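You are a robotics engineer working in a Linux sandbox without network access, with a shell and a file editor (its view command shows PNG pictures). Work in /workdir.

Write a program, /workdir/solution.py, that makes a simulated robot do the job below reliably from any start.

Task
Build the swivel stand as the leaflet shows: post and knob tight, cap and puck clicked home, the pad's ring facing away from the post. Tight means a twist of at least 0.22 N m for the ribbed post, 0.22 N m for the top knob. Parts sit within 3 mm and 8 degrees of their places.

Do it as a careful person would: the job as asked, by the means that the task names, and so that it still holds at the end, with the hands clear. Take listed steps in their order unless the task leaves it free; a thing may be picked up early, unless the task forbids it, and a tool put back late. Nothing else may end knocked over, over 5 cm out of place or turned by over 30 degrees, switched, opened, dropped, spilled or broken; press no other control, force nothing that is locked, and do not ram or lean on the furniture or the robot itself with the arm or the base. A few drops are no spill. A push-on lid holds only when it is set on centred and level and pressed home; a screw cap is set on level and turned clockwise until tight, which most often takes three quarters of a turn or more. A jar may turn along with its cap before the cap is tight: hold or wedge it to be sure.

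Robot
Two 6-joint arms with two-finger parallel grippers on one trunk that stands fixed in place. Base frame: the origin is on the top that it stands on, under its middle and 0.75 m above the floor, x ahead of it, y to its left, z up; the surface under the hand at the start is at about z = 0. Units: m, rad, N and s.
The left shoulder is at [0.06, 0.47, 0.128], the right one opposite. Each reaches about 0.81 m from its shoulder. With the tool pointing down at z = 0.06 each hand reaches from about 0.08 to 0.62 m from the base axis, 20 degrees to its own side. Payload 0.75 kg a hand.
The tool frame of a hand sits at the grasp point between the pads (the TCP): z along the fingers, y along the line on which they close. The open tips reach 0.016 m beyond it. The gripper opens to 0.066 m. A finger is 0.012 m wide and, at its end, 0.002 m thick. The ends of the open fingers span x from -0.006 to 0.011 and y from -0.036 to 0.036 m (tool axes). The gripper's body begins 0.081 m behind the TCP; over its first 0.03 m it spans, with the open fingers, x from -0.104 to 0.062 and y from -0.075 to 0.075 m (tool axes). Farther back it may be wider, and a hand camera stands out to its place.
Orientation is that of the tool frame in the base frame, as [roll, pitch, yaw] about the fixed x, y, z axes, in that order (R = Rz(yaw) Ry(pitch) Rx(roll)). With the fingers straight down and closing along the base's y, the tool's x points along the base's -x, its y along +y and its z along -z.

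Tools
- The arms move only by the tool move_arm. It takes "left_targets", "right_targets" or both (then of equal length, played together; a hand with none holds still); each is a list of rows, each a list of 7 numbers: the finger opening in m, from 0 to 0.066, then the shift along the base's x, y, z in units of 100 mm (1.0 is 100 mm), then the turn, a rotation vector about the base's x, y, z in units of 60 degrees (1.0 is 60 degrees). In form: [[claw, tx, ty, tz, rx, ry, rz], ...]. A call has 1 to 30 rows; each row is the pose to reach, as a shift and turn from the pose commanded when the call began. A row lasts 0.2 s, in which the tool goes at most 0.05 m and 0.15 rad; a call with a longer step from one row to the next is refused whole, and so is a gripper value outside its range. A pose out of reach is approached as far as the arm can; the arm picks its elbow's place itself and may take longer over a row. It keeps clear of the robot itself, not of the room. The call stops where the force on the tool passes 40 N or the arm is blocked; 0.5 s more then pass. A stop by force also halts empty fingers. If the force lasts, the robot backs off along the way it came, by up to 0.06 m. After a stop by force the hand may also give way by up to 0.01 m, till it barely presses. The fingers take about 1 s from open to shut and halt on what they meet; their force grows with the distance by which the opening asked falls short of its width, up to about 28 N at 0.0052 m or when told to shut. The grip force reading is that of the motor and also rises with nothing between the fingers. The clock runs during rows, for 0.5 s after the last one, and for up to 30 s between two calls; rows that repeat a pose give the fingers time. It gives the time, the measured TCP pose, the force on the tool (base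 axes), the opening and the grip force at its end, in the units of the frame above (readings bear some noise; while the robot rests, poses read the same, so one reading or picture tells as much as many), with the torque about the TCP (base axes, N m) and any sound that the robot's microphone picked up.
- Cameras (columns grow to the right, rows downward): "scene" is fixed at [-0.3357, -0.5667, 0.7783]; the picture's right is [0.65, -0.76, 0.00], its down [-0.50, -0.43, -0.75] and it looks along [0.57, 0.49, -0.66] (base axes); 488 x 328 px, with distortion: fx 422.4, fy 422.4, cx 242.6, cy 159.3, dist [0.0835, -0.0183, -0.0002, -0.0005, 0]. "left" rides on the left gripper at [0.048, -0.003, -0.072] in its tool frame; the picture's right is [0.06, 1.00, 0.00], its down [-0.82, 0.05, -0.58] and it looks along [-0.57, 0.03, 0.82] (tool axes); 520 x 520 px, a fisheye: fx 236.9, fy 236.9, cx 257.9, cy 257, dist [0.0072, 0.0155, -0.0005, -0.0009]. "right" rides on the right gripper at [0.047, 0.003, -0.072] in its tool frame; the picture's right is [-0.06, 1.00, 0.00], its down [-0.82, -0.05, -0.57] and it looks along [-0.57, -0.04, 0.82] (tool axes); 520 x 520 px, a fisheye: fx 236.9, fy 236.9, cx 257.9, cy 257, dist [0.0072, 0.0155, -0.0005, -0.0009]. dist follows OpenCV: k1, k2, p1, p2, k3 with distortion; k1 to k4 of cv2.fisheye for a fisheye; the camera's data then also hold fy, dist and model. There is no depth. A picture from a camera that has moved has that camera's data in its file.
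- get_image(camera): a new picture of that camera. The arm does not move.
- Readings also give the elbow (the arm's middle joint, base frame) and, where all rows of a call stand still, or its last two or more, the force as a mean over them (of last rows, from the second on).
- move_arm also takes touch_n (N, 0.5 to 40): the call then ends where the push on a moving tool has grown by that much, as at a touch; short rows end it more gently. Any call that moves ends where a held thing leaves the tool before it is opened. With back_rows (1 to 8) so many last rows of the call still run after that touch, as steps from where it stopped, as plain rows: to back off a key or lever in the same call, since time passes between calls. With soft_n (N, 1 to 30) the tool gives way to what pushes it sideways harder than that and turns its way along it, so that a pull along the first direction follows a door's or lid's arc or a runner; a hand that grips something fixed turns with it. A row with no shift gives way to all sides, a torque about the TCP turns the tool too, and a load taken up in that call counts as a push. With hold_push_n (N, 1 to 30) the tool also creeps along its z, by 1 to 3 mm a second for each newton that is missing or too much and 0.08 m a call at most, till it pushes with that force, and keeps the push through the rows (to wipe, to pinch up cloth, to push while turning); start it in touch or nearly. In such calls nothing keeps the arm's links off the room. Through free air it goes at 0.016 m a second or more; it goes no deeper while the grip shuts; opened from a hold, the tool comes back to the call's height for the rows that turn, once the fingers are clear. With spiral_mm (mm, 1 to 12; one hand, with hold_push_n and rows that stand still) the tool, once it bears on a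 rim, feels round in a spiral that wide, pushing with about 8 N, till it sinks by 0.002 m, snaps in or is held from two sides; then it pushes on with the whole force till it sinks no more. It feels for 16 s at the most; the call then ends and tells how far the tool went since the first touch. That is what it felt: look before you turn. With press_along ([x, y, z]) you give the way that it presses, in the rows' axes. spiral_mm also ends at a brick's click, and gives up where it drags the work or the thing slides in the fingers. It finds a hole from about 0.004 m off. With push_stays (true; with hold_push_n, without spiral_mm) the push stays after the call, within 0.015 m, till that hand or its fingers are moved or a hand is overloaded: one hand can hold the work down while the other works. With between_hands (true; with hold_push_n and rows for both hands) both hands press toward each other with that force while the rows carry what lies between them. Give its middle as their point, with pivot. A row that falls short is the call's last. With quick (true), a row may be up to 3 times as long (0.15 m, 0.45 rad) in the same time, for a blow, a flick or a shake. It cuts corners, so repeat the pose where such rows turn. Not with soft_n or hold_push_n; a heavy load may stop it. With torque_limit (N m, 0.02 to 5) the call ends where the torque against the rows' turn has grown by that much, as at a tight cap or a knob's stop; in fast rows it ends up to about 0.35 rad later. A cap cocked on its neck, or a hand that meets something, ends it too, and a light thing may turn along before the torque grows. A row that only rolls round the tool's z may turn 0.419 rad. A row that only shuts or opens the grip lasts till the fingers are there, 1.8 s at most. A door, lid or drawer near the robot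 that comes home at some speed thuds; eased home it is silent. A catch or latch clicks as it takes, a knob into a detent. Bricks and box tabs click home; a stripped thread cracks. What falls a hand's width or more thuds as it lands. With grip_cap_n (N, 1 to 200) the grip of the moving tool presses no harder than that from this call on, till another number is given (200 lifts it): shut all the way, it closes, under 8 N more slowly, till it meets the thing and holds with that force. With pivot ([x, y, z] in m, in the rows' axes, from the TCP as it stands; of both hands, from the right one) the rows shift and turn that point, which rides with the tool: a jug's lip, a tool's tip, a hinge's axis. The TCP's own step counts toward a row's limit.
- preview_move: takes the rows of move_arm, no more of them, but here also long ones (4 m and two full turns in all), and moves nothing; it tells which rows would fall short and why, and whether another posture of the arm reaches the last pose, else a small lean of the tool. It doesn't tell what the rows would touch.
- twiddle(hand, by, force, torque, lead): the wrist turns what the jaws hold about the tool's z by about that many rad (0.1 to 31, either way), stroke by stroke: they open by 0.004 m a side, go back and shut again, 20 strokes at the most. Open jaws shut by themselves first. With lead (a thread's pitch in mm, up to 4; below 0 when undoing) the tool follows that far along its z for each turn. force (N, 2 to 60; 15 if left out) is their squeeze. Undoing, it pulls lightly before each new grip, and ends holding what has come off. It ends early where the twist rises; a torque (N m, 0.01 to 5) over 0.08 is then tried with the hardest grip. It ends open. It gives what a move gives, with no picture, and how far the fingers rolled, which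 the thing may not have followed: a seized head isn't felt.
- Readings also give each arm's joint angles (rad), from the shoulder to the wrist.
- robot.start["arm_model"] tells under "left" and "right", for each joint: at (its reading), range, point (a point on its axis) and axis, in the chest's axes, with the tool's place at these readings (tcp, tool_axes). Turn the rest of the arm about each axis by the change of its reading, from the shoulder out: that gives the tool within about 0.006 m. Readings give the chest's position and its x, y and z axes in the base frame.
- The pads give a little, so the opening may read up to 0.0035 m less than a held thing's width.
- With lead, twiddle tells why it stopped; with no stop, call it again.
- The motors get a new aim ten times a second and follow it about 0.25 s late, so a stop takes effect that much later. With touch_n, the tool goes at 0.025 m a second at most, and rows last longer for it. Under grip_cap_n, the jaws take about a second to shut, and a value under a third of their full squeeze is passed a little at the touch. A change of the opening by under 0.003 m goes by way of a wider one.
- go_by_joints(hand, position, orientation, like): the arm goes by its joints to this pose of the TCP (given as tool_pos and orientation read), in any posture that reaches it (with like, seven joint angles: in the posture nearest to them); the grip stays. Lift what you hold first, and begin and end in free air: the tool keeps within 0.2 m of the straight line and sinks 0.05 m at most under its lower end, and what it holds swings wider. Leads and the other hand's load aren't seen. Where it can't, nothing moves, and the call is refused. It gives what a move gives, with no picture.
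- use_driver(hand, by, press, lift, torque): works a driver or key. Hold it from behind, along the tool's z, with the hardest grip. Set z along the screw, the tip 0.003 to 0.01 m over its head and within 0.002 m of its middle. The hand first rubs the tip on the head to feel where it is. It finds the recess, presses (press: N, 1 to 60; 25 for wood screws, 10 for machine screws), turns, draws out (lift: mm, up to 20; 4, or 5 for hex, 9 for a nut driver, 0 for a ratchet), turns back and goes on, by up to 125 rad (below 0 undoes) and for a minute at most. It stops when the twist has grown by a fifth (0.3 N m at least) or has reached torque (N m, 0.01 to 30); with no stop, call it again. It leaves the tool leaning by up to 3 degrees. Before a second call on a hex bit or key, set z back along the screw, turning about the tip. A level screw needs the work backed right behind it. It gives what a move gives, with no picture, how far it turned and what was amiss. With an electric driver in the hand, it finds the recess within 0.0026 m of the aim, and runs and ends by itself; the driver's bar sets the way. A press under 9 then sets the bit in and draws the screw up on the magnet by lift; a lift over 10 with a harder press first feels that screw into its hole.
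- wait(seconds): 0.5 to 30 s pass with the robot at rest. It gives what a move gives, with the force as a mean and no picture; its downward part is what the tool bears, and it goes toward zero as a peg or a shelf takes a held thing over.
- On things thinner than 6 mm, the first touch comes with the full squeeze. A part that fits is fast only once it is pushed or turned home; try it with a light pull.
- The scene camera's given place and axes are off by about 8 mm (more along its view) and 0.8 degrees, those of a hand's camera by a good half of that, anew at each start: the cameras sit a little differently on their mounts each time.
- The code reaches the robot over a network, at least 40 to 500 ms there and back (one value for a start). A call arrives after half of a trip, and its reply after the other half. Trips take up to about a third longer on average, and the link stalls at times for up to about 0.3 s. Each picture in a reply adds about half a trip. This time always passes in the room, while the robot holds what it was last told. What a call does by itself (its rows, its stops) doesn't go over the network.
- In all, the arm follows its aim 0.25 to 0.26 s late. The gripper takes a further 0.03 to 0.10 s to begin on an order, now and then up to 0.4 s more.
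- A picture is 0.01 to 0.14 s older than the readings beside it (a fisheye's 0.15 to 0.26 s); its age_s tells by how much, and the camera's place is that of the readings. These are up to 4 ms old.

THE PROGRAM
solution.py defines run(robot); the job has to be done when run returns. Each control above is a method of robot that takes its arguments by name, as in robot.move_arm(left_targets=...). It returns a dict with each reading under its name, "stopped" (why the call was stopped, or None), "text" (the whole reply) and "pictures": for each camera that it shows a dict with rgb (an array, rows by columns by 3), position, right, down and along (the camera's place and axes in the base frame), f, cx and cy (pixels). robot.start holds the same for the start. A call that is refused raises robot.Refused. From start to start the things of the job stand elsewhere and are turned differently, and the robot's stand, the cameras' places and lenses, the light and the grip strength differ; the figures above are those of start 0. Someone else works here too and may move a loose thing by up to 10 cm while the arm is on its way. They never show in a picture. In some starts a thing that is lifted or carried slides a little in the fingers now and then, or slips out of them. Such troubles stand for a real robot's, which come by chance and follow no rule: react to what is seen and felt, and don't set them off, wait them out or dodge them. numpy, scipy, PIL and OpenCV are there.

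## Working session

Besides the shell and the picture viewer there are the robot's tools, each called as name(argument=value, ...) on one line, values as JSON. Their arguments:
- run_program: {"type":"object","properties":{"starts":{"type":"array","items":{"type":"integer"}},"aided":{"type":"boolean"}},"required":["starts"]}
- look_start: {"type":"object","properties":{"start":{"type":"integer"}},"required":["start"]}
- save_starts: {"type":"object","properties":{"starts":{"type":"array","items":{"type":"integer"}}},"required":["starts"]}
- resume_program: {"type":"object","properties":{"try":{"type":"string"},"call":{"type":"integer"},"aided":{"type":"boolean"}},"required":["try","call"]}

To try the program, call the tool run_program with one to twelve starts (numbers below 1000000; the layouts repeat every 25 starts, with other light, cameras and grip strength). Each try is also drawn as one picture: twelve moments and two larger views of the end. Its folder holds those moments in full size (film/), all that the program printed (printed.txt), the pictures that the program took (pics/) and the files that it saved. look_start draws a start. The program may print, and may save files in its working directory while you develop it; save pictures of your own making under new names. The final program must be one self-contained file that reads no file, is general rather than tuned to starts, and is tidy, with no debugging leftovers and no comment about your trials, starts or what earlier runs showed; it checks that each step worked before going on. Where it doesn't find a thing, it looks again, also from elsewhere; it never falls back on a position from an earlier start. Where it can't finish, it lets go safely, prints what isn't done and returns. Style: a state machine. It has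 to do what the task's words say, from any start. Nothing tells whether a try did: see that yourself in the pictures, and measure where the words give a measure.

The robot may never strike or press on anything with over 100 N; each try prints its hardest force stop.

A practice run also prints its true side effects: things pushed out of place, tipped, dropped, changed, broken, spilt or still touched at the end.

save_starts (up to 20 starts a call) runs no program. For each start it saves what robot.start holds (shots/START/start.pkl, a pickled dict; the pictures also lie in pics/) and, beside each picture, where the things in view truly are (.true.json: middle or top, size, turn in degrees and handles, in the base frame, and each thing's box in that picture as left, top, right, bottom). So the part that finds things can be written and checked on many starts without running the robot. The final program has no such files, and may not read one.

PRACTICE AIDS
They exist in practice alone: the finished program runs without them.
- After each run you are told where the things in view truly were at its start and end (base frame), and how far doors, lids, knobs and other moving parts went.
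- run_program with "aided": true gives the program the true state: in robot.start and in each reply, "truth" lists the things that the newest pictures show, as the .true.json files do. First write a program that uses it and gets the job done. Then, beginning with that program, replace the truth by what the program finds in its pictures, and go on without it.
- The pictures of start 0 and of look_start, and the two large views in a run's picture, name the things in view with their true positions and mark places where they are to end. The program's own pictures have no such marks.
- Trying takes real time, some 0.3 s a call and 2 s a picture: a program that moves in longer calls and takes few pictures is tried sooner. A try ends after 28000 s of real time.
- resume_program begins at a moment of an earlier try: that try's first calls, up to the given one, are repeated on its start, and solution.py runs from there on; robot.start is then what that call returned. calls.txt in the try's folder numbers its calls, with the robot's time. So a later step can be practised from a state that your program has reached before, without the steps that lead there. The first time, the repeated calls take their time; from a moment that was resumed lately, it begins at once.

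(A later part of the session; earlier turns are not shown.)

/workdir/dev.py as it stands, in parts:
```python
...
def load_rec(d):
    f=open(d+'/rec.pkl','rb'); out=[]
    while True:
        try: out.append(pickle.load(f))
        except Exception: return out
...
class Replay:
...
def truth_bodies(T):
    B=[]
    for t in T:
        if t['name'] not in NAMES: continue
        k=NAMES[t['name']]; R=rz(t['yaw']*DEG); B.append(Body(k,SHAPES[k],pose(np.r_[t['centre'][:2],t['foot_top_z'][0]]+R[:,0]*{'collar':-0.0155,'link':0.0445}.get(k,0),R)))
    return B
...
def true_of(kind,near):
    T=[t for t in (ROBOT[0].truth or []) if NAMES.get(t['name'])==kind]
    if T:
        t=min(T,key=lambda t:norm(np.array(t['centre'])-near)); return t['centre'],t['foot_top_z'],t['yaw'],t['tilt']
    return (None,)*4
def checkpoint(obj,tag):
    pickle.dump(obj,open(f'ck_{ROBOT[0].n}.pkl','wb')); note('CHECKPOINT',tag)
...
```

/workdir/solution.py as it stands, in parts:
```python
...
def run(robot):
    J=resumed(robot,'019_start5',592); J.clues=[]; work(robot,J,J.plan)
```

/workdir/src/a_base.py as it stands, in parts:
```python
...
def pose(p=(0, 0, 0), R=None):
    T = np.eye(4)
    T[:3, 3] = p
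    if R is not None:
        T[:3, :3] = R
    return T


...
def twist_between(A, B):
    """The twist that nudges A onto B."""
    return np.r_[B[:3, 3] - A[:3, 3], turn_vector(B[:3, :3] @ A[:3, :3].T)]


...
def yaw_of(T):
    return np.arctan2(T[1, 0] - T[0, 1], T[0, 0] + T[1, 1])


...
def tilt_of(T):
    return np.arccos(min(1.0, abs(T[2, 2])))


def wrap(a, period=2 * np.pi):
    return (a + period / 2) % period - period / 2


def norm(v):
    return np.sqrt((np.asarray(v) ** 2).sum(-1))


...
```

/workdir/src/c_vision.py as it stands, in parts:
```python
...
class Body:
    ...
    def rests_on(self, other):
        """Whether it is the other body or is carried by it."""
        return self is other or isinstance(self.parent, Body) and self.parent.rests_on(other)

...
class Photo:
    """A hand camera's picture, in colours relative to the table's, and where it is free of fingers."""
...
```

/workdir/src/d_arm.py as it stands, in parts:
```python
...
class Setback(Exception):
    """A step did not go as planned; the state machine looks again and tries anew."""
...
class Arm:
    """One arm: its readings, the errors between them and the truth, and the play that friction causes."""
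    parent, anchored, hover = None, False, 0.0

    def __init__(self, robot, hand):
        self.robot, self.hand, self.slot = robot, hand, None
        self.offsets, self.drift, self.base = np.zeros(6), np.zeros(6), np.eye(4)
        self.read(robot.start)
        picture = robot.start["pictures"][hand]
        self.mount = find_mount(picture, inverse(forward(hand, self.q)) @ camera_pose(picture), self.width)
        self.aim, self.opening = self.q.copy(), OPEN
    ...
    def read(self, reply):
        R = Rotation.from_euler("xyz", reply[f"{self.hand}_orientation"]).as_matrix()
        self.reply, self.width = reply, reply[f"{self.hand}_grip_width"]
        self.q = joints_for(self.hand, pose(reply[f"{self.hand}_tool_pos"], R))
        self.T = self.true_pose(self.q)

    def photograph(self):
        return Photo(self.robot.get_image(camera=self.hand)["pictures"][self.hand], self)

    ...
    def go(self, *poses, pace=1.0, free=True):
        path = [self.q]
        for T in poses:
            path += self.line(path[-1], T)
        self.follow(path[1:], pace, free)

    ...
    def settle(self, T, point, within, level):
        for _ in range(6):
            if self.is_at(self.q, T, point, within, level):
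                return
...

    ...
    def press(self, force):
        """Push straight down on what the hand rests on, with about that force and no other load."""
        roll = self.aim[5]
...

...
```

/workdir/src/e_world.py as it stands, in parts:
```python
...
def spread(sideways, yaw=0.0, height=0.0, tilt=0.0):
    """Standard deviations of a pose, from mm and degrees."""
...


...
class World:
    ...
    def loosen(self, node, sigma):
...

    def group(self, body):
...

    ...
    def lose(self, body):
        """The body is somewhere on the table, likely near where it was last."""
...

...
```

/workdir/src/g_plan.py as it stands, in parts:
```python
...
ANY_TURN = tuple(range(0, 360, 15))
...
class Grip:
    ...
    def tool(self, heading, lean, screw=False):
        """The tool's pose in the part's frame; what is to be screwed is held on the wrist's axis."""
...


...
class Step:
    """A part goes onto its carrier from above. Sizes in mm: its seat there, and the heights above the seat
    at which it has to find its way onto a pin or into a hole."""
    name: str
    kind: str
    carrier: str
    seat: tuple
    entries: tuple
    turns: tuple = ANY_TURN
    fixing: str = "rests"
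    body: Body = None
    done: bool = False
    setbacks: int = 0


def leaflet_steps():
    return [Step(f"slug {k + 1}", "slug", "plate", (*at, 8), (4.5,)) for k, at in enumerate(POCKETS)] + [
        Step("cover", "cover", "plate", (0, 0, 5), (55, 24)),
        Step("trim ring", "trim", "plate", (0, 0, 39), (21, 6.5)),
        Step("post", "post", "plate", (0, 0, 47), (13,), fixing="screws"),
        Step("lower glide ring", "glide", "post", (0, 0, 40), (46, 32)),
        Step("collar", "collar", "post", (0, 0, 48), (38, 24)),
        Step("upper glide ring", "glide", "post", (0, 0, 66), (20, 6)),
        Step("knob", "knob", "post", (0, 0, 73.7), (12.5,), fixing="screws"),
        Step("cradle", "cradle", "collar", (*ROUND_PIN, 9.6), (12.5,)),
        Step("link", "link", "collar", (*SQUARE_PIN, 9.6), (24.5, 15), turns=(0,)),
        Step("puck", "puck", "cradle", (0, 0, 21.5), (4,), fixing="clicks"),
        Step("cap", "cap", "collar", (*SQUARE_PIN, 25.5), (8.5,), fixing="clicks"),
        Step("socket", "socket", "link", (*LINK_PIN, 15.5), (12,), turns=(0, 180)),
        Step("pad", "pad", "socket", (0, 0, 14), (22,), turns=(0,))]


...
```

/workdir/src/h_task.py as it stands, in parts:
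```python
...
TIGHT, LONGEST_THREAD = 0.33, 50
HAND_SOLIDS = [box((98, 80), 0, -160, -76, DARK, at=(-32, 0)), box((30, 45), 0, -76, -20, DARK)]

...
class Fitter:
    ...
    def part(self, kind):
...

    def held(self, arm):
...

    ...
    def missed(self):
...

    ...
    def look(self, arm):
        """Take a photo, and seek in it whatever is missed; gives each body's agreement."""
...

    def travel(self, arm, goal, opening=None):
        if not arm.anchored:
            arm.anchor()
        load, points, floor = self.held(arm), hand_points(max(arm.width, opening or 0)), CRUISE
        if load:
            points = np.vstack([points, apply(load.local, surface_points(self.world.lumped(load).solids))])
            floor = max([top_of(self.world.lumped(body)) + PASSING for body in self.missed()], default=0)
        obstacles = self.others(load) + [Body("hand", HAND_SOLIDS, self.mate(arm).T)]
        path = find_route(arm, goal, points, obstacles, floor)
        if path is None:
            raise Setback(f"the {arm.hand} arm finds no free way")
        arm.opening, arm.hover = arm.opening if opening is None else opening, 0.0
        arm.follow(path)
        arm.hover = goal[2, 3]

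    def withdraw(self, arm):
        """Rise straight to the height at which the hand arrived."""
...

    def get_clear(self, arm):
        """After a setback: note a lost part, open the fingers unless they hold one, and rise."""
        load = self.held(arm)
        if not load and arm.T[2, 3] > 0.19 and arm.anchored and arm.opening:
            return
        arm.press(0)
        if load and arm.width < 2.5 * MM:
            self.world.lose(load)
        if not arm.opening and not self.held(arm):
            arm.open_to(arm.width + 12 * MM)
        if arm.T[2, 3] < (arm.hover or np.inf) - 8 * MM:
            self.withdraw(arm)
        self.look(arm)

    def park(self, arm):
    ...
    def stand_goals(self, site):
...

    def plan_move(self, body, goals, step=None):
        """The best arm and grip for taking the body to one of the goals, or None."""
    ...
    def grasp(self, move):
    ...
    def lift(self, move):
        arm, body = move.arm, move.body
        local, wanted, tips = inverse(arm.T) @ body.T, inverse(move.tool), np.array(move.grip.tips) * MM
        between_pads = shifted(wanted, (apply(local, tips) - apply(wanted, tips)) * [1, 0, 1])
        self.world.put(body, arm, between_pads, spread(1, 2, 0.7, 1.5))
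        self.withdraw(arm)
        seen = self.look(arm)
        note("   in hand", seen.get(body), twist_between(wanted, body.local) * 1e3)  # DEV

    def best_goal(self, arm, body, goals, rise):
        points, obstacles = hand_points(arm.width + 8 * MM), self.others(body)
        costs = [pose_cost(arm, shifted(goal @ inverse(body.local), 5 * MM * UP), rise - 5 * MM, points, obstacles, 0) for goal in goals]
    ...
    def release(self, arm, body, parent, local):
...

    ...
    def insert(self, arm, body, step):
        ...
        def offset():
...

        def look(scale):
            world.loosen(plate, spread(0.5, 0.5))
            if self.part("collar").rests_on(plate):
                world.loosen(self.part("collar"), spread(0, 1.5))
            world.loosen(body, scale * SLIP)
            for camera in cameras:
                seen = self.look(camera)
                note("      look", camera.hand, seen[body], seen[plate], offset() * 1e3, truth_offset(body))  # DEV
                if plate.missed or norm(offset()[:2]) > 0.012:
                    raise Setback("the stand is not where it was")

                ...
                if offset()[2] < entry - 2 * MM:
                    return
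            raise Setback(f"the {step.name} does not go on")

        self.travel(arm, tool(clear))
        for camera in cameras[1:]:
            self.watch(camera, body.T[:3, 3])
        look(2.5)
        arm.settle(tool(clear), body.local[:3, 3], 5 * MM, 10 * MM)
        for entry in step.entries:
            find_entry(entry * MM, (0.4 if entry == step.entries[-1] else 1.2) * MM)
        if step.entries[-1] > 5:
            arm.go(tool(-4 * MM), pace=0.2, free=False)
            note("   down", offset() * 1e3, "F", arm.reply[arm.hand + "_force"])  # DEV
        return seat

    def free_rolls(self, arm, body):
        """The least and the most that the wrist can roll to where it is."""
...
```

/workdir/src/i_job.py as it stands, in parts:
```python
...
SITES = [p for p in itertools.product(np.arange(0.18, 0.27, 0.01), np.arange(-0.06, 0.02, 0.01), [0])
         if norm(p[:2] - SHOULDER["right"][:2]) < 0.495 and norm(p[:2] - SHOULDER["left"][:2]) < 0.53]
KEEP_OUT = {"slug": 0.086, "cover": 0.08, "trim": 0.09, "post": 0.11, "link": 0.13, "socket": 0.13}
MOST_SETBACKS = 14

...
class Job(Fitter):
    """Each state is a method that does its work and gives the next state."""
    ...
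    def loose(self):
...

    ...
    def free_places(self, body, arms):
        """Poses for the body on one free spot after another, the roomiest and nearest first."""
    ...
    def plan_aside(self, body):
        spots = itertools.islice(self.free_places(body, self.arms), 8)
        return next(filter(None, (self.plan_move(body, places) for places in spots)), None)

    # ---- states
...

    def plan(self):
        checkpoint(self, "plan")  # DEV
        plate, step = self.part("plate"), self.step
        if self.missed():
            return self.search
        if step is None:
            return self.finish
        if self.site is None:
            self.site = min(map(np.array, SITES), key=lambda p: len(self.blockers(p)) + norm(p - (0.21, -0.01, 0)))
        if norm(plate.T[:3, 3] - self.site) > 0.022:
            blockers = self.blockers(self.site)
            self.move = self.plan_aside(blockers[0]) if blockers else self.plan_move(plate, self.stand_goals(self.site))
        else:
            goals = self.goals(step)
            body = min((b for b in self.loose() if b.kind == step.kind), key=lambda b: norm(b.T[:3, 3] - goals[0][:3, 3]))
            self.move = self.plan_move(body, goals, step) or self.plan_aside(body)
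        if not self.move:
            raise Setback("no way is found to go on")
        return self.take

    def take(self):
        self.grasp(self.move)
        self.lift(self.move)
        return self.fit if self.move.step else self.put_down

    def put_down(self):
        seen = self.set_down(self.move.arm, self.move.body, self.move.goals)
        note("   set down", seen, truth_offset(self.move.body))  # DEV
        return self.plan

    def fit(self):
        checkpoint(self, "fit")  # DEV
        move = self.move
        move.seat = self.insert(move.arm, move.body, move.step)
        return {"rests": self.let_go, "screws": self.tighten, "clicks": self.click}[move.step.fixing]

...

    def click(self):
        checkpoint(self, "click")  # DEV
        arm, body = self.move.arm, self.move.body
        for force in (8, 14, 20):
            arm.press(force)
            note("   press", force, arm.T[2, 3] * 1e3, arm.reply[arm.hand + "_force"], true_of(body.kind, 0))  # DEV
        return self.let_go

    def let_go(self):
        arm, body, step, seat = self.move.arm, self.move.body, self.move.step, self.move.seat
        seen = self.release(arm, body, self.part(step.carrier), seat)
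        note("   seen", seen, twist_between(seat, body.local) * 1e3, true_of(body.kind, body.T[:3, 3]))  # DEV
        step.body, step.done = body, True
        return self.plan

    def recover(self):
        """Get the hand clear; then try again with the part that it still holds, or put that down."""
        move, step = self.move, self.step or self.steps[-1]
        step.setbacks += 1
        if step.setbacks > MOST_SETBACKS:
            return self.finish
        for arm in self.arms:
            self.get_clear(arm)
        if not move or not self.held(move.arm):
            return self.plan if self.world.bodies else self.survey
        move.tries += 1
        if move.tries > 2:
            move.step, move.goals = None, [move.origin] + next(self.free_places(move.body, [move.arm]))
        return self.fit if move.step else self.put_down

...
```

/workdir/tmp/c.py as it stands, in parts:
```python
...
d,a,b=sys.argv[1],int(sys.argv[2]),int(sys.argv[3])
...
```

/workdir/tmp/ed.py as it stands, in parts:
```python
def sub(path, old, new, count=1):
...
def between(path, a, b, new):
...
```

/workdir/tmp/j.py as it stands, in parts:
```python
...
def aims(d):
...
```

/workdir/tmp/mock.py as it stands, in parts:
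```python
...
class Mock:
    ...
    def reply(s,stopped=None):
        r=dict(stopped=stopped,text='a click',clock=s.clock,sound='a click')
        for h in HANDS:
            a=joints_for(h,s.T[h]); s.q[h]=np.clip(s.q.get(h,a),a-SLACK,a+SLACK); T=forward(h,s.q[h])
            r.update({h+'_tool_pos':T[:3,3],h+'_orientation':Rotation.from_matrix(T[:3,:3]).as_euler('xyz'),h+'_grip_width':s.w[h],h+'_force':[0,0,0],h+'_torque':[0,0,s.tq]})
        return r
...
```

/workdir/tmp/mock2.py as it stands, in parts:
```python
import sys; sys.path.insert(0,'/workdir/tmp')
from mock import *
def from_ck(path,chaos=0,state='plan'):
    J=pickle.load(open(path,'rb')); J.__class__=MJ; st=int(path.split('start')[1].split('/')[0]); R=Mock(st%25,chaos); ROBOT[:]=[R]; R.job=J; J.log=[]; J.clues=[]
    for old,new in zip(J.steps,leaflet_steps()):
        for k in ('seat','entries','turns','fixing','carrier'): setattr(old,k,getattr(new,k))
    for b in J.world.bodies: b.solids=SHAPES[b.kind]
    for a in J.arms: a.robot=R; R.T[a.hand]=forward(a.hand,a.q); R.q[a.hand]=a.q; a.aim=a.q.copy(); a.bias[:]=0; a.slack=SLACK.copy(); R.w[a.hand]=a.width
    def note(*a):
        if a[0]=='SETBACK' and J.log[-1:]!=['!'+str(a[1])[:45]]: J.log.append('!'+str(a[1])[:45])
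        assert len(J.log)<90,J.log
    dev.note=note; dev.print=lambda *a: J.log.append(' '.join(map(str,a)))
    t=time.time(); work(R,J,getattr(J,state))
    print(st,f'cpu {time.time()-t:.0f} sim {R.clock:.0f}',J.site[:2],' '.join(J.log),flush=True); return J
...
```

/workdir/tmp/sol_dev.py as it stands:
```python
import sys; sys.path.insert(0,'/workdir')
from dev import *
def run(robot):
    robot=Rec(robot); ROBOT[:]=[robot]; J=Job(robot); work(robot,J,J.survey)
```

```bash
cd /workdir; grep -v " roll \|CHECK" runs/020_start5/notes.txt | cut -c1-150 | head -130
```

```text
[594]       refit leaflet 0.409 0.773 [-8.08 -9.01  0.    0.   -0.   12.56]
[597] pick link right lean 0.0 width 0.017 off [ 0.09  1.27  0.05 -8.67  0.23  4.93]
[599]    in hand 0.807 [  0.54   1.     0.05   8.09  -0.98 -13.8 ]
[606]    set down 0.828 est-true [-0.9 -2.5  0. ] tilt 0.0/0
[612] pick link right lean 10.0 width 0.02 off [-0.19  0.9  -0.41 -7.13 -2.02 -0.6 ]
[614]    in hand 0.987 [ 0.4   0.19 -0.76  0.66  4.73  7.07]
[616]       refit leaflet 0.531 0.899 [  8.06   8.44  -0.     0.     0.   -13.58]
[616]       look right 0.975 0.776 [-1.42 -0.07 41.48] est-true [-0.1  0.5  3.4] tilt 0.5/0
[618]    peck [ 0.09  0.22 31.45] [ 0.11  0.68 17.64] entry 24.5 F [-0.6, 0.5, 0.7]
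[619]       look right 0.957 0.767 [-0.29  0.84 17.73] est-true [0.1 0.3 2.6] tilt 0.7/1
[622]       look right 0.953 0.745 [ 0.1   0.05 17.43] est-true [0.6 0.4 2.2] tilt 0.6/0
[623]    peck [ 0.1   0.05 17.43] [-1.21  1.01  9.95] entry 15.0 F [-1.7, -0.9, 1.4]
[624]       look right 0.88 0.765 [-1.09  0.98  9.84] est-true [0.4 0.3 2.6] tilt 0.1/1
[625]    down [-0.46  1.38  2.09] F [-2.4, 0.4, 13.5]
[629]    seen 0.768 [ 0.53 -0.01  0.64  1.99  5.08 -4.46] ([0.171, -0.046, 0.118], [0.102, 0.134], -14.0, 2)
[631]       refit leaflet 0.481 0.735 [-3.    9.53  0.    0.   -0.   12.81]
[634] pick puck right lean 0.0 width 0.026 off [-0.42 -0.16 -1.65  1.94 -5.25 -1.53]
[636]    in hand 0.741 [-0.96 -0.06 -1.81  0.24  5.25 -0.02]
[638]       look right 0.776 0.714 [ 0.53  0.17 22.46] est-true [ 1.7 -0.   1.3] tilt 1.4/1
[641]       look right 0.764 0.697 [-0.79 -0.23  6.43] est-true [ 1.4 -0.3  1.3] tilt 0.7/1
[648]       TEXT heard: snap
[648]    peck [0.51 0.27 7.64] [ 0.08 -0.35  0.71] entry 4.0 F [-2.3, -7.1, 0.9]
[649]       look right 0.749 0.711 [-0.08 -0.05  0.62] est-true [ 1.2 -0.3  0.5] tilt 0.3/0
[650]    press 8 146.222 [2.0, 7.9, 10.7] ([0.225, 0.021, 0.132], [0.126, 0.138], -14.0, 0)
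[651]    press 14 146.119 [-0.1, 0.1, 12.8] ([0.225, 0.021, 0.132], [0.126, 0.138], -14.0, 0)
[652]    press 20 146.011 [2.6, 6.1, 22.5] ([0.225, 0.021, 0.132], [0.126, 0.138], -14.0, 0)
[656]       refit leaflet 0.561 0.689 [-1.31 -0.47 -0.    0.   -0.   16.5 ]
[656]    seen 0.984 [ 0.29 -0.1   0.21 -0.89 -3.81  0.12] ([0.225, 0.021, 0.132], [0.126, 0.138], -15.0, 0)
[663] pick cap left lean 10.0 width 0.017 off [ 0.11 -0.17 -0.59 -0.13 -1.07  0.19]
[665]    in hand 0.719 [-0.24  0.01 -0.89 -0.35 -4.33  0.12]
[667]       look left 0.832 0.746 [ 2.21  1.98 26.98] est-true [ 1.1 -0.6  0.7] tilt 1.1/0
[673]       look left 0.703 0.746 [-0.04  0.16 14.52] est-true [ 1.7 -0.4  1.2] tilt 0.7/1
[674]    peck [-0.04  0.16 14.52] [0.06 0.59 4.26] entry 8.5 F [-1.5, 7.2, -0.5]
[675]       look left 0.929 0.751 [-0.05  0.74  4.7 ] est-true [1.8 0.2 2.3] tilt 0.6/2
[676]    down [0.12 0.21 3.18] F [1.9, -8.7, 5.3]
[677]    press 8 141.296 [0.3, -0.2, 7.1] ([0.214, -0.057, 0.128], [0.122, 0.134], 15.0, 1)
[678]       TEXT heard: snap
[678]    press 14 140.076 [-0.3, -0.2, 11.5] ([0.214, -0.057, 0.127], [0.121, 0.133], 14.0, 1)
[679]    press 20 139.895 [2.9, -7.2, 23.1] ([0.214, -0.057, 0.127], [0.121, 0.133], 14.0, 1)
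[683]    seen 0.956 [ 0.15  0.19  0.38 -3.13 -4.14  0.02] ([0.214, -0.057, 0.127], [0.121, 0.133], 14.0, 0)
[689] pick socket right lean 0.0 width 0.031 off [-0.78 -1.17  0.2   1.35 -6.05  4.99]
[691]    in hand 0.682 [ -0.28   0.09   0.14 -12.72  12.35  -4.59]
[693]       refit leaflet 0.511 0.704 [  7.63   7.58   0.    -0.     0.   -17.18]
[693]       look right 0.595 0.779 [-0.18 -1.07 26.16] est-true [2.5 0.5 2.4] tilt 2.6/3
[695]       look right 0.63 0.76 [-1.15 -0.08 18.81] est-true [2.6 0.4 3.1] tilt 3.8/4
[698]       TEXT heard: pop
[698]    peck [ 0.38 -0.46 23.53] [-0.94  0.69  6.18] entry 12.0 F [0.4, -5.2, 0.0]
[699]       look right 0.621 0.758 [-1.32  1.24  6.35] est-true [1.8 0.1 2.7] tilt 2.3/2
[700]    down [-1.26  2.23 -0.3 ] F [0.4, 6.0, 3.5]
[704]    seen 0.357 [ -0.59  -0.01   0.12   2.19 -15.56 -14.33] ([0.127, -0.036, 0.136], [0.117, 0.155], -13.0, 3)
[710] pick pad right lean 0.0 width 0.007 off [ 1.14  0.36 -0.4  -0.77  6.17 -3.71]
[712]    in hand 0.701 [ 2.88  0.56 -0.37 -5.39 19.27  1.05]
[715]       look right 0.717 0.786 [ 2.36 -4.01 37.17] est-true [4.1 1.8 2.6] tilt 2.8/3
[716]       look left 0.842 0.829 [ 2.79 -4.63 38.52] est-true [5.2 1.5 2.6] tilt 3.3/3
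[720]       look right 0.713 0.838 [-0.57  0.3  26.92] est-true [4.8 3.  2. ] tilt 3.2/3
[721]       look left 0.776 0.807 [ 0.34 -0.07 26.13] est-true [5.6 3.  1.1] tilt 3.5/3
[723]    peck [ 0.24  0.03 26.33] [ 0.19  2.38 15.77] entry 22.0 F [0.1, -0.5, 2.0]
[724]       look right 0.638 0.83 [ 0.47  2.38 15.86] est-true [5.6 2.4 1.9] tilt 2.8/3
[725]       look left 0.828 0.785 [ 0.07  2.42 15.62] est-true [5.4 2.7 1.5] tilt 2.8/3
[726]    down [ 0.44  1.54 -0.89] F [1.7, 7.7, 4.2]
[730]    seen 0.852 [ 0.04 -0.11  0.54 -4.84 13.48  8.64] ([0.123, -0.036, 0.193], [0.129, 0.257], 166.0, 4)
```

View /workdir/runs/020_start5/film.png

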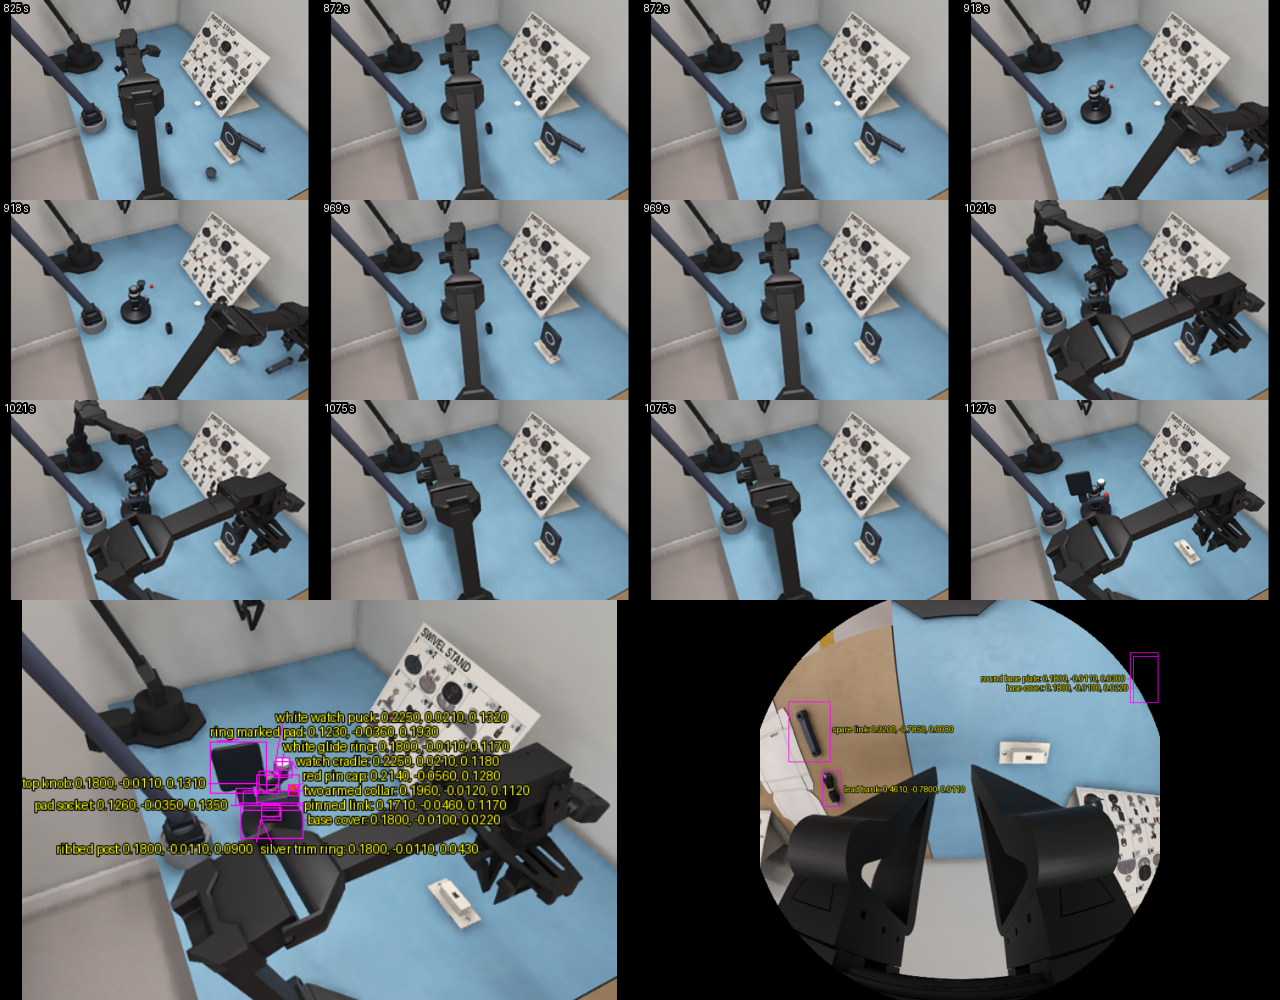

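```bash
cd /workdir && export OPENBLAS_NUM_THREADS=1 && python3 - <<'E'
from dev import *
L=load_rec('runs/020_start5')
for k,n,kw,r in L:
    if k in(648,698): print({a:b for a,b in r.items() if a not in('truth','pictures','text') and not a.startswith(('left','right','chest'))}, r['text'][-200:])
for t in L[-1][3]['truth']: print({k:v for k,v in t.items() if k!='box'})
E
python3 tmp/c.py 020_start5 697 704 socket link; python3 tmp/c.py 020_start5 725 730 socket link pad
```

```text
{'stopped': None, 'clock': 984.7, 'heard': 'snap'} 319, -0.2651, 0.3429]
right joints allow a turn about the tool's z of: [2.967, -2.967]
chest position: [0.0001, -0.0, 0.128]
chest axes: [[1.0, 0.0, 0.0], [0.0, 1.0, 0.0], [0.0, 0.0, 1.0]]
heard: snap
{'stopped': None, 'clock': 1070.2, 'heard': 'pop'} [0.08, -0.334, 0.4008]
right joints allow a turn about the tool's z of: [2.793, -3.142]
chest position: [0.0001, -0.0, 0.128]
chest axes: [[1.0, 0.0, 0.0], [0.0, 1.0, 0.0], [0.0, 0.0, 1.0]]
heard: pop
{'name': 'round base plate', 'centre': [0.18, -0.011, 0.03], 'size': [0.132, 0.132, 0.06], 'yaw': -100.0, 'tilt': 0, 'foot_top_z': [0.0, 0.06]}
{'name': 'base cover', 'centre': [0.18, -0.01, 0.022], 'size': [0.132, 0.132, 0.034], 'yaw': 133.0, 'tilt': 0, 'foot_top_z': [0.005, 0.039]}
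{'name': 'silver trim ring', 'centre': [0.18, -0.011, 0.043], 'size': [0.042, 0.04, 0.008], 'yaw': -141.0, 'tilt': 0, 'foot_top_z': [0.039, 0.047]}
{'name': 'white glide ring', 'centre': [0.18, -0.011, 0.091], 'size': [0.039, 0.037, 0.008], 'yaw': -109.0, 'tilt': 0, 'foot_top_z': [0.087, 0.095]}
{'name': 'white glide ring', 'centre': [0.18, -0.011, 0.117], 'size': [0.039, 0.037, 0.008], 'yaw': 75.0, 'tilt': 0, 'foot_top_z': [0.113, 0.121]}
{'name': 'two armed collar', 'centre': [0.196, -0.012, 0.112], 'size': [0.079, 0.1, 0.034], 'yaw': -14.0, 'tilt': 0, 'foot_top_z': [0.095, 0.129]}
{'name': 'pinned link', 'centre': [0.171, -0.046, 0.117], 'size': [0.11, 0.021, 0.028], 'yaw': -14.0, 'tilt': 4, 'foot_top_z': [0.1, 0.135]}
{'name': 'pad socket', 'centre': [0.126, -0.035, 0.135], 'size': [0.032, 0.02, 0.036], 'yaw': -14.0, 'tilt': 4, 'foot_top_z': [0.115, 0.154]}
{'name': 'ring marked pad', 'centre': [0.123, -0.036, 0.193], 'size': [0.086, 0.008, 0.123], 'yaw': 166.0, 'tilt': 4, 'foot_top_z': [0.129, 0.257]}
{'name': 'watch cradle', 'centre': [0.225, 0.021, 0.118], 'size': [0.036, 0.036, 0.026], 'yaw': -101.0, 'tilt': 0, 'foot_top_z': [0.105, 0.13]}
{'name': 'ribbed post', 'centre': [0.18, -0.011, 0.09], 'size': [0.039, 0.039, 0.086], 'yaw': 71.0, 'tilt': 0, 'foot_top_z': [0.047, 0.133]}
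{'name': 'top knob', 'centre': [0.18, -0.011, 0.131], 'size': [0.038, 0.038, 0.02], 'yaw': -136.0, 'tilt': 0, 'foot_top_z': [0.121, 0.141]}
{'name': 'red pin cap', 'centre': [0.214, -0.056, 0.128], 'size': [0.018, 0.018, 0.012], 'yaw': 14.0, 'tilt': 0, 'foot_top_z': [0.122, 0.134]}
{'name': 'white watch puck', 'centre': [0.225, 0.021, 0.132], 'size': [0.028, 0.028, 0.012], 'yaw': -15.0, 'tilt': 0, 'foot_top_z': [0.126, 0.138]}
{'name': 'spare link', 'centre': [0.32, -0.785, 0.008], 'size': [0.109, 0.019, 0.016], 'yaw': 4.0, 'tilt': 0, 'foot_top_z': [0.0, 0.017]}
{'name': 'lead hank', 'centre': [0.461, -0.78, 0.011], 'size': [0.092, 0.033, 0.022], 'yaw': -5.0, 'tilt': 0, 'foot_top_z': [0.0, 0.022]}
697 move r t1068 [120.0, -33.7, 181.9] F[0.7, -1.6, -2.3] Tz-0.07 w30.9/33.0  ('link', [0.171, -0.046, 0.118], -14.0, 1) ('socket', [0.128, -0.036, 0.159], -14.0, 4)
698 move r t1070 [119.0, -31.1, 164.4] F[0.4, -5.2, 0.0] Tz0.04 w30.9/32.8  ('link', [0.171, -0.046, 0.118], -14.0, 3) ('socket', [0.127, -0.035, 0.142], -14.0, 2)
699 get_ r  ('link', [0.171, -0.046, 0.118], -14.0, 3) ('socket', [0.127, -0.035, 0.142], -14.0, 2)
700 move r t1072 [119.3, -30.5, 157.9] F[0.4, 6.0, 3.5] Tz-0.11 w30.9/33.2  ('link', [0.171, -0.045, 0.117], -15.0, 3) ('socket', [0.127, -0.034, 0.135], -13.0, 2)
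701 move r t1074 [119.4, -30.1, 158.0] F[0.1, 1.4, 1.0] Tz-0.12 w30.9/33.4  ('link', [0.171, -0.045, 0.117], -15.0, 4) ('socket', [0.127, -0.034, 0.135], -13.0, 2)
702 move r t1075 [119.3, -30.5, 158.1] F[-1.1, -1.0, -2.4] Tz-0.07 w42.8/0.0  ('link', [0.171, -0.046, 0.118], -14.0, 3) ('socket', [0.127, -0.036, 0.136], -13.0, 3)
703 move r t1077 [118.7, -28.6, 189.1] F[1.5, 4.8, 1.0] Tz-0.01 w42.8/0.1  ('link', [0.171, -0.046, 0.118], -14.0, 3) ('socket', [0.127, -0.036, 0.136], -13.0, 3)
704 get_ r  ('link', [0.171, -0.046, 0.118], -14.0, 3) ('socket', [0.127, -0.036, 0.136], -13.0, 3)
725 get_ l  ('link', [0.171, -0.046, 0.118], -14.0, 3) ('socket', [0.127, -0.034, 0.136], -14.0, 2) ('pad', [0.123, -0.034, 0.209], 165.0, 3)
726 move r t1114 [116.7, -35.6, 252.7] F[1.7, 7.7, 4.2] Tz0.1 w6.9/33.1  ('link', [0.171, -0.045, 0.117], -15.0, 4) ('socket', [0.127, -0.034, 0.135], -15.0, 3) ('pad', [0.124, -0.035, 0.193], 165.0, 3)
727 move r t1115 [116.6, -35.6, 252.7] F[1.0, -2.4, -1.3] Tz0.07 w6.9/32.7  ('link', [0.171, -0.045, 0.117], -15.0, 4) ('socket', [0.127, -0.034, 0.135], -15.0, 3) ('pad', [0.124, -0.035, 0.193], 165.0, 3)
728 move r t1116 [116.5, -35.7, 252.9] F[-0.5, -3.6, -3.3] Tz-0.11 w18.9/0.0  ('link', [0.171, -0.046, 0.117], -14.0, 4) ('socket', [0.126, -0.035, 0.135], -14.0, 4) ('pad', [0.123, -0.036, 0.193], 166.0, 4)
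729 move r t1119 [116.1, -34.5, 289.4] F[0.8, 3.8, 0.4] Tz0.02 w18.9/0.0  ('link', [0.171, -0.046, 0.117], -14.0, 4) ('socket', [0.126, -0.035, 0.135], -14.0, 4) ('pad', [0.123, -0.036, 0.193], 166.0, 4)
730 get_ r  ('link', [0.171, -0.046, 0.117], -14.0, 4) ('socket', [0.126, -0.035, 0.135], -14.0, 4) ('pad', [0.123, -0.036, 0.193], 166.0, 4)
```

```bash
cd /workdir && export OPENBLAS_NUM_THREADS=1 && python3 - <<'E'
import sys; sys.path.insert(0,'/workdir/tmp')
from ed import *
sub('d_arm.py','parent, anchored, hover = None, False, 0.0','parent, anchored, hover, heard = None, False, 0.0, ""')
sub('d_arm.py','''        self.reply, self.width = reply, reply[f"{self.hand}_grip_width"]
''','''        self.reply, self.width = reply, reply[f"{self.hand}_grip_width"]
        self.heard += str(reply.get("heard") or "")
''')
sub('d_arm.py','''        return Photo(self.robot.get_image(camera=self.hand)["pictures"][self.hand], self)''','''        reply = self.robot.get_image(camera=self.hand)
        self.heard += str(reply.get("heard") or "")
        return Photo(reply["pictures"][self.hand], self)''')
sub('g_plan.py','''    setbacks: int = 0
''','''    setbacks: int = 0

    def nearest_seat(self, local):
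        """The right pose on the carrier that is nearest to the given one."""
        yaws = [yaw_of(local)] if self.turns is ANY_TURN else np.array(self.turns) * DEG
        return pose(np.array(self.seat) * MM, rz(min(yaws, key=lambda yaw: abs(wrap(yaw - yaw_of(local))))))

    def sits(self, above=2.5):
        """Whether the part is square on its seat, or at most that many mm above it."""
        if not (self.body and self.body.parent and self.body.parent.kind == self.carrier):
            return False
        error = twist_between(self.nearest_seat(self.body.local), self.body.local)
        return norm(error[:2]) < 2.5 * MM and error[2] < above * MM and norm(error[3:]) < 7 * DEG
''')
sub('g_plan.py','self.turns is ANY_TURN','self.turns == ANY_TURN')
sub('d_arm.py','parent, anchored, hover, heard = None,','kind, parent, anchored, hover, heard = "arm", None,')
sub('g_plan.py','(*ROUND_PIN, 9.6), (12.5,)','(*ROUND_PIN, 10), (13,)')
sub('g_plan.py','(*SQUARE_PIN, 9.6), (24.5, 15)','(*SQUARE_PIN, 10.3), (24, 15)')
sub('g_plan.py','(*SQUARE_PIN, 25.5), (8.5,)','(*SQUARE_PIN, 26.3), (8,)')
sub('g_plan.py','(*LINK_PIN, 15.5), (12,), turns=(0, 180)','(*LINK_PIN, 16), (12,), turns=(0, 180), push=-1')
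sub('g_plan.py','(22,), turns=(0,))','(22,), turns=(0,), push=-1)')
sub('g_plan.py','    fixing: str = "rests"\n','    fixing: str = "rests"\n    push: float = 4\n')
sub('g_plan.py','''    at which it has to find its way onto a pin or into a hole."""''','''    at which it has to find its way onto a pin or into a hole, and how far below the seat the hand aims."""''')
sub('h_task.py','arm.go(tool(-4 * MM), pace','arm.go(tool(-step.push * MM), pace')
sub('h_task.py','''            world.loosen(plate, spread(0.5, 0.5))
            if self.part("collar").rests_on(plate):
                world.loosen(self.part("collar"), spread(0, 1.5))
''','''            self.jog_stand()
''')
sub('h_task.py','''    def travel(self''','''    def jog_stand(self):
        """Allow for what a touch may have done to the stand."""
        for body in self.world.group(self.part("plate")):
            self.world.loosen(body, PLAY.get(body.kind, spread(0)))

    def hears(self, sound):
        """Whether the sound was heard since this was last asked."""
        heard = any(sound in arm.heard for arm in self.arms)
        for arm in self.arms:
            arm.heard = arm.heard.replace(sound, "")
        return heard

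    def travel(self''')
sub('h_task.py','HAND_SOLIDS =','''PLAY = {"plate": spread(0.5, 0.5), "cover": spread(0.1), "collar": spread(0.1, 1.5), "cradle": spread(0.1),
        "link": spread(0.1, 0.5, 0.1, 0.6), "socket": spread(0.1, 0.5, 0.1, 0.5)}
HAND_SOLIDS =''')
sub('h_task.py','''        self.withdraw(arm)
        return self.look(arm)[body]''','''        self.withdraw(arm)
        self.jog_stand()
        return self.look(arm)[body]''')
between('i_job.py','    def plan(self','    def put_down','''    def plan(self):
        checkpoint(self, "plan")  # DEV
        if self.hears("pop"):
            next(step for step in self.steps if step.kind == "cap").done = False
        plate, step = self.part("plate"), self.step
        if self.missed():
            return self.search
        if step is None:
            return self.finish
        if self.site is None:
            self.site = min(map(np.array, SITES), key=lambda p: len(self.blockers(p)) + norm(p - (0.21, -0.01, 0)))
        if norm(plate.T[:3, 3] - self.site) > 0.022:
            blockers = self.blockers(self.site)
            self.move = self.plan_aside(blockers[0]) if blockers else self.plan_move(plate, self.stand_goals(self.site))
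        else:
            goals = self.goals(step)
            step.body = step.body or min((b for b in self.loose() if b.kind == step.kind), key=lambda b: norm(b.T[:3, 3] - goals[0][:3, 3]))
            self.move = self.plan_move(step.body, goals, step) or self.plan_aside(step.body)
        if not self.move:
            raise Setback("no way is found to go on")
        return self.take

    def take(self):
        move, step = self.move, self.move.step
        self.grasp(move)
        if step and step.fixing != "rests" and step.sits(above=step.entries[0] - 1.5):
            move.seat = step.nearest_seat(move.body.local)
            return self.tighten if step.fixing == "screws" else self.click
        self.lift(move)
        return self.fit if step else self.put_down

''')
between('i_job.py','    def click(self','    def recover','''    def click(self):
        arm, body = self.move.arm, self.move.body
        for force in (12, 19, 26):
            arm.press(force)
            note("   press", force, arm.T[2, 3] * 1e3, arm.reply[arm.hand + "_force"], true_of(body.kind, 0))  # DEV
            if self.hears("snap"):
                return self.let_go
        if self.held(arm):
            raise Setback(f"the {body.kind} does not click")
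        return self.let_go

    def let_go(self):
        arm, body, step, seat = self.move.arm, self.move.body, self.move.step, self.move.seat
        seen = self.release(arm, body, self.part(step.carrier), seat)
        note("   seen", seen, twist_between(seat, body.local) * 1e3, true_of(body.kind, body.T[:3, 3]))  # DEV
        step.done = True
        return self.plan

''')
sub('i_job.py','''        move = self.move
        move.seat = self.insert''','''        move = self.move
        self.hears("snap")
        move.seat = self.insert''')
sub('tmp/mock.py',"sound='a click'","heard='snap'+('pop' if s.job and s.job.move and s.job.move.body.kind in('socket','pad') else '')")
sub('./dev.py',"'fixing','carrier')","'fixing','carrier','push')")
sub('tmp/mock2.py',"'fixing','carrier')","'fixing','carrier','push')")
E
python3 tmp/mock2.py runs/019_start5/ck_592.pkl; sed -i "s/'019_start5',592/'020_start5',683/" solution.py
```

```text
5 cpu 4 sim 215 [ 0.18 -0.01] link>:r link:r10 puck:r cap:l10 socket:r cap:r pad:r cap:r10 Not done: []
```

```bash
cd /workdir && export OPENBLAS_NUM_THREADS=1 && python3 - <<'E'
import sys; sys.path.insert(0,'/workdir/tmp')
from ed import *
sub('h_task.py','''twist_between(wanted, body.local) * 1e3)  # DEV
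''','''twist_between(wanted, body.local) * 1e3)  # DEV
        if seen[body] < 0.25:
            raise Setback(f"the {body.kind} is not seen in the fingers")
''')
sub('h_task.py','''        arm.settle(tool(clear), body''','''        if step.fixing == "screws" and (tilt_of(body.local) > 3 * DEG or norm(body.local[:2, 3]) > 3 * MM):
            raise Setback(f"the {step.name} is held askew")
        arm.settle(tool(clear), body''')
sub('h_task.py','''offset() * 1e3, "F", arm.reply[arm.hand + "_force"])  # DEV
        return seat''','''offset() * 1e3, "F", arm.reply[arm.hand + "_force"])  # DEV
        if step.fixing == "rests" and offset()[2] > 6 * MM:
            raise Setback(f"the {step.name} sticks on its way down")
        return seat''')
sub('i_job.py','''        step.done = True
''','''        if seen < 0.2:
            self.world.lose(body)
        if not step.sits():
            raise Setback(f"the {step.name} does not sit right")
        step.done = True
''')
sub('i_job.py','''            self.move = self.plan_move(step.body, goals, step) or self.plan_aside(step.body)
        if not self.move:
            raise Setback("no way is found to go on")
''','''            self.move = self.plan_move(step.body, goals, step) or self.plan_aside(step.body)
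        step.moves += 1
        if not self.move or step.moves > MOST_TRIES:
            note("SETBACK", "no way")  # DEV
            print(f"No way is found to go on with the {step.name}.")
            return self.finish
''')
sub('i_job.py','MOST_SETBACKS','MOST_TRIES',5)
sub('g_plan.py','    setbacks: int = 0\n','    moves: int = 0\n    setbacks: int = 0\n')
sub('i_job.py','''        spots = itertools.islice(self.free_places(body, self.arms), 8)
        return next(filter(None, (self.plan_move(body, places) for places in spots)), None)
''','''        """A move of the body to a free spot, or else of a neighbour that may be in the way."""
        crowd = sorted(self.loose(), key=lambda other: norm(other.T[:3, 3] - body.T[:3, 3]))[:3]
        moves = (self.plan_move(other, places) for other in crowd if self.plan_move(other, [other.T])
                 for places in itertools.islice(self.free_places(other, self.arms), 8) if other.kind != "pad")
        return next(filter(None, moves), None)
''')
E
cat > tmp/s6.py <<'E'
import sys; sys.path.insert(0,'/workdir')
from dev import *
import dev,json,resource
dev.checkpoint=lambda *a: None
def survey(d):
    R=Replay(d); J=Job(R); calls=iter([(k,kw['camera']) for k,n,kw,r in R.L if n=='get_image'])
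    def travel(arm,goal,opening=None):
        k,h=next(calls); R.n=k-1; assert h==arm.hand; arm.read(R.L[k-1][3])
    J.travel=travel; J.park=lambda a: None; t=time.time(); J.survey(); del J.travel,J.park
    return J,R,time.time()-t
if __name__=='__main__':
  for d in sys.argv[1:]:
    J,R,t=survey('runs/'+d); B=truth_bodies(sum((r.get('truth') or [] for k,n,kw,r in R.L[:R.n+1]),[]))
    print(d,f'{t:.0f}s',resource.getrusage(0).ru_maxrss//1000,'MB',' '.join(f"{b.kind}{'?' if b.missed else ''}:{min([norm((b.T-c.T)[:2,3]) for c in B if c.kind==b.kind],default=0)*1e3:.0f}" for b in J.world.bodies))
E
python3 tmp/s6.py 014_start13 | cut -c1-260; python3 tmp/mock.py [0] 1; cp tmp/sol_dev.py solution.py; free -m | head -2
```

```text
[]    search [('plate', 0.86), ('cover', 0.71), ('slug', 0.89), ('slug', 0.92), ('slug', 0.89), ('slug', 0.95), ('trim', 0.89), ('glide', 0.84), ('glide', 0.89), ('puck', 0.94), ('cap', 0.85), ('knob', 0.9)]
[]    search [('leaflet', 0.78), ('holder', 0.86)]
[]    search [('plate', 0.86), ('cover', 0.97), ('collar', 0.92), ('link', 0.95)]
[]    search [('slug', 0.94), ('slug', 0.89), ('slug', 0.93), ('slug', 0.95), ('trim', 0.91), ('glide', 0.86), ('glide', 0.9), ('puck', 0.93), ('cap', 0.84), ('knob', 0.92), ('post', 0.91), ('cradle', 0.85), ('socket', 0.96)]
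[]       refit leaflet 0.565 0.696 [ 5.6  -8.11 -0.   -0.   -0.   13.83]
[]       refit leaflet 0.45 0.913 [ -3.57   6.71   0.    -0.     0.   -15.24]
[]       refit leaflet 0.561 0.877 [ 1.18  8.3  -0.   -0.   -0.    1.67]
[]       refit leaflet 0.563 0.917 [ 1.24 -7.13 -0.    0.   -0.    3.31]
014_start13 25s 324 MB leaflet:0 holder:0 plate:3 cover:2 collar:5 link:3 slug:2 slug:2 slug:2 slug:2 trim:1 glide:3 glide:3 puck:0 cap:0 knob:3 post:2 cradle:3 socket:3 pad:3
0 cpu 9 sim 901 calls 603 ph 157 [ 0.19 -0.01] ?puck ?cap glide>:r socket>:r !the right arm stopped by chaos socket>:r cap>:l plate>:l slug:l slug:l slug:l slug:l cover:l <plate moved> plate>:l trim:r post:l !the left arm stopped by chaos <plate moved> plate>:r post:l glide:r <plate moved> plate>:l collar:r glide:r knob:r cradle:r link:r puck:r10 cap:l10 <plate moved> plate>:l socket:r cap:r pad:r cap:r10 Not done: []
               total        used        free      shared  buff/cache   available
Mem:            3984         326        3505          13         375        3658
```

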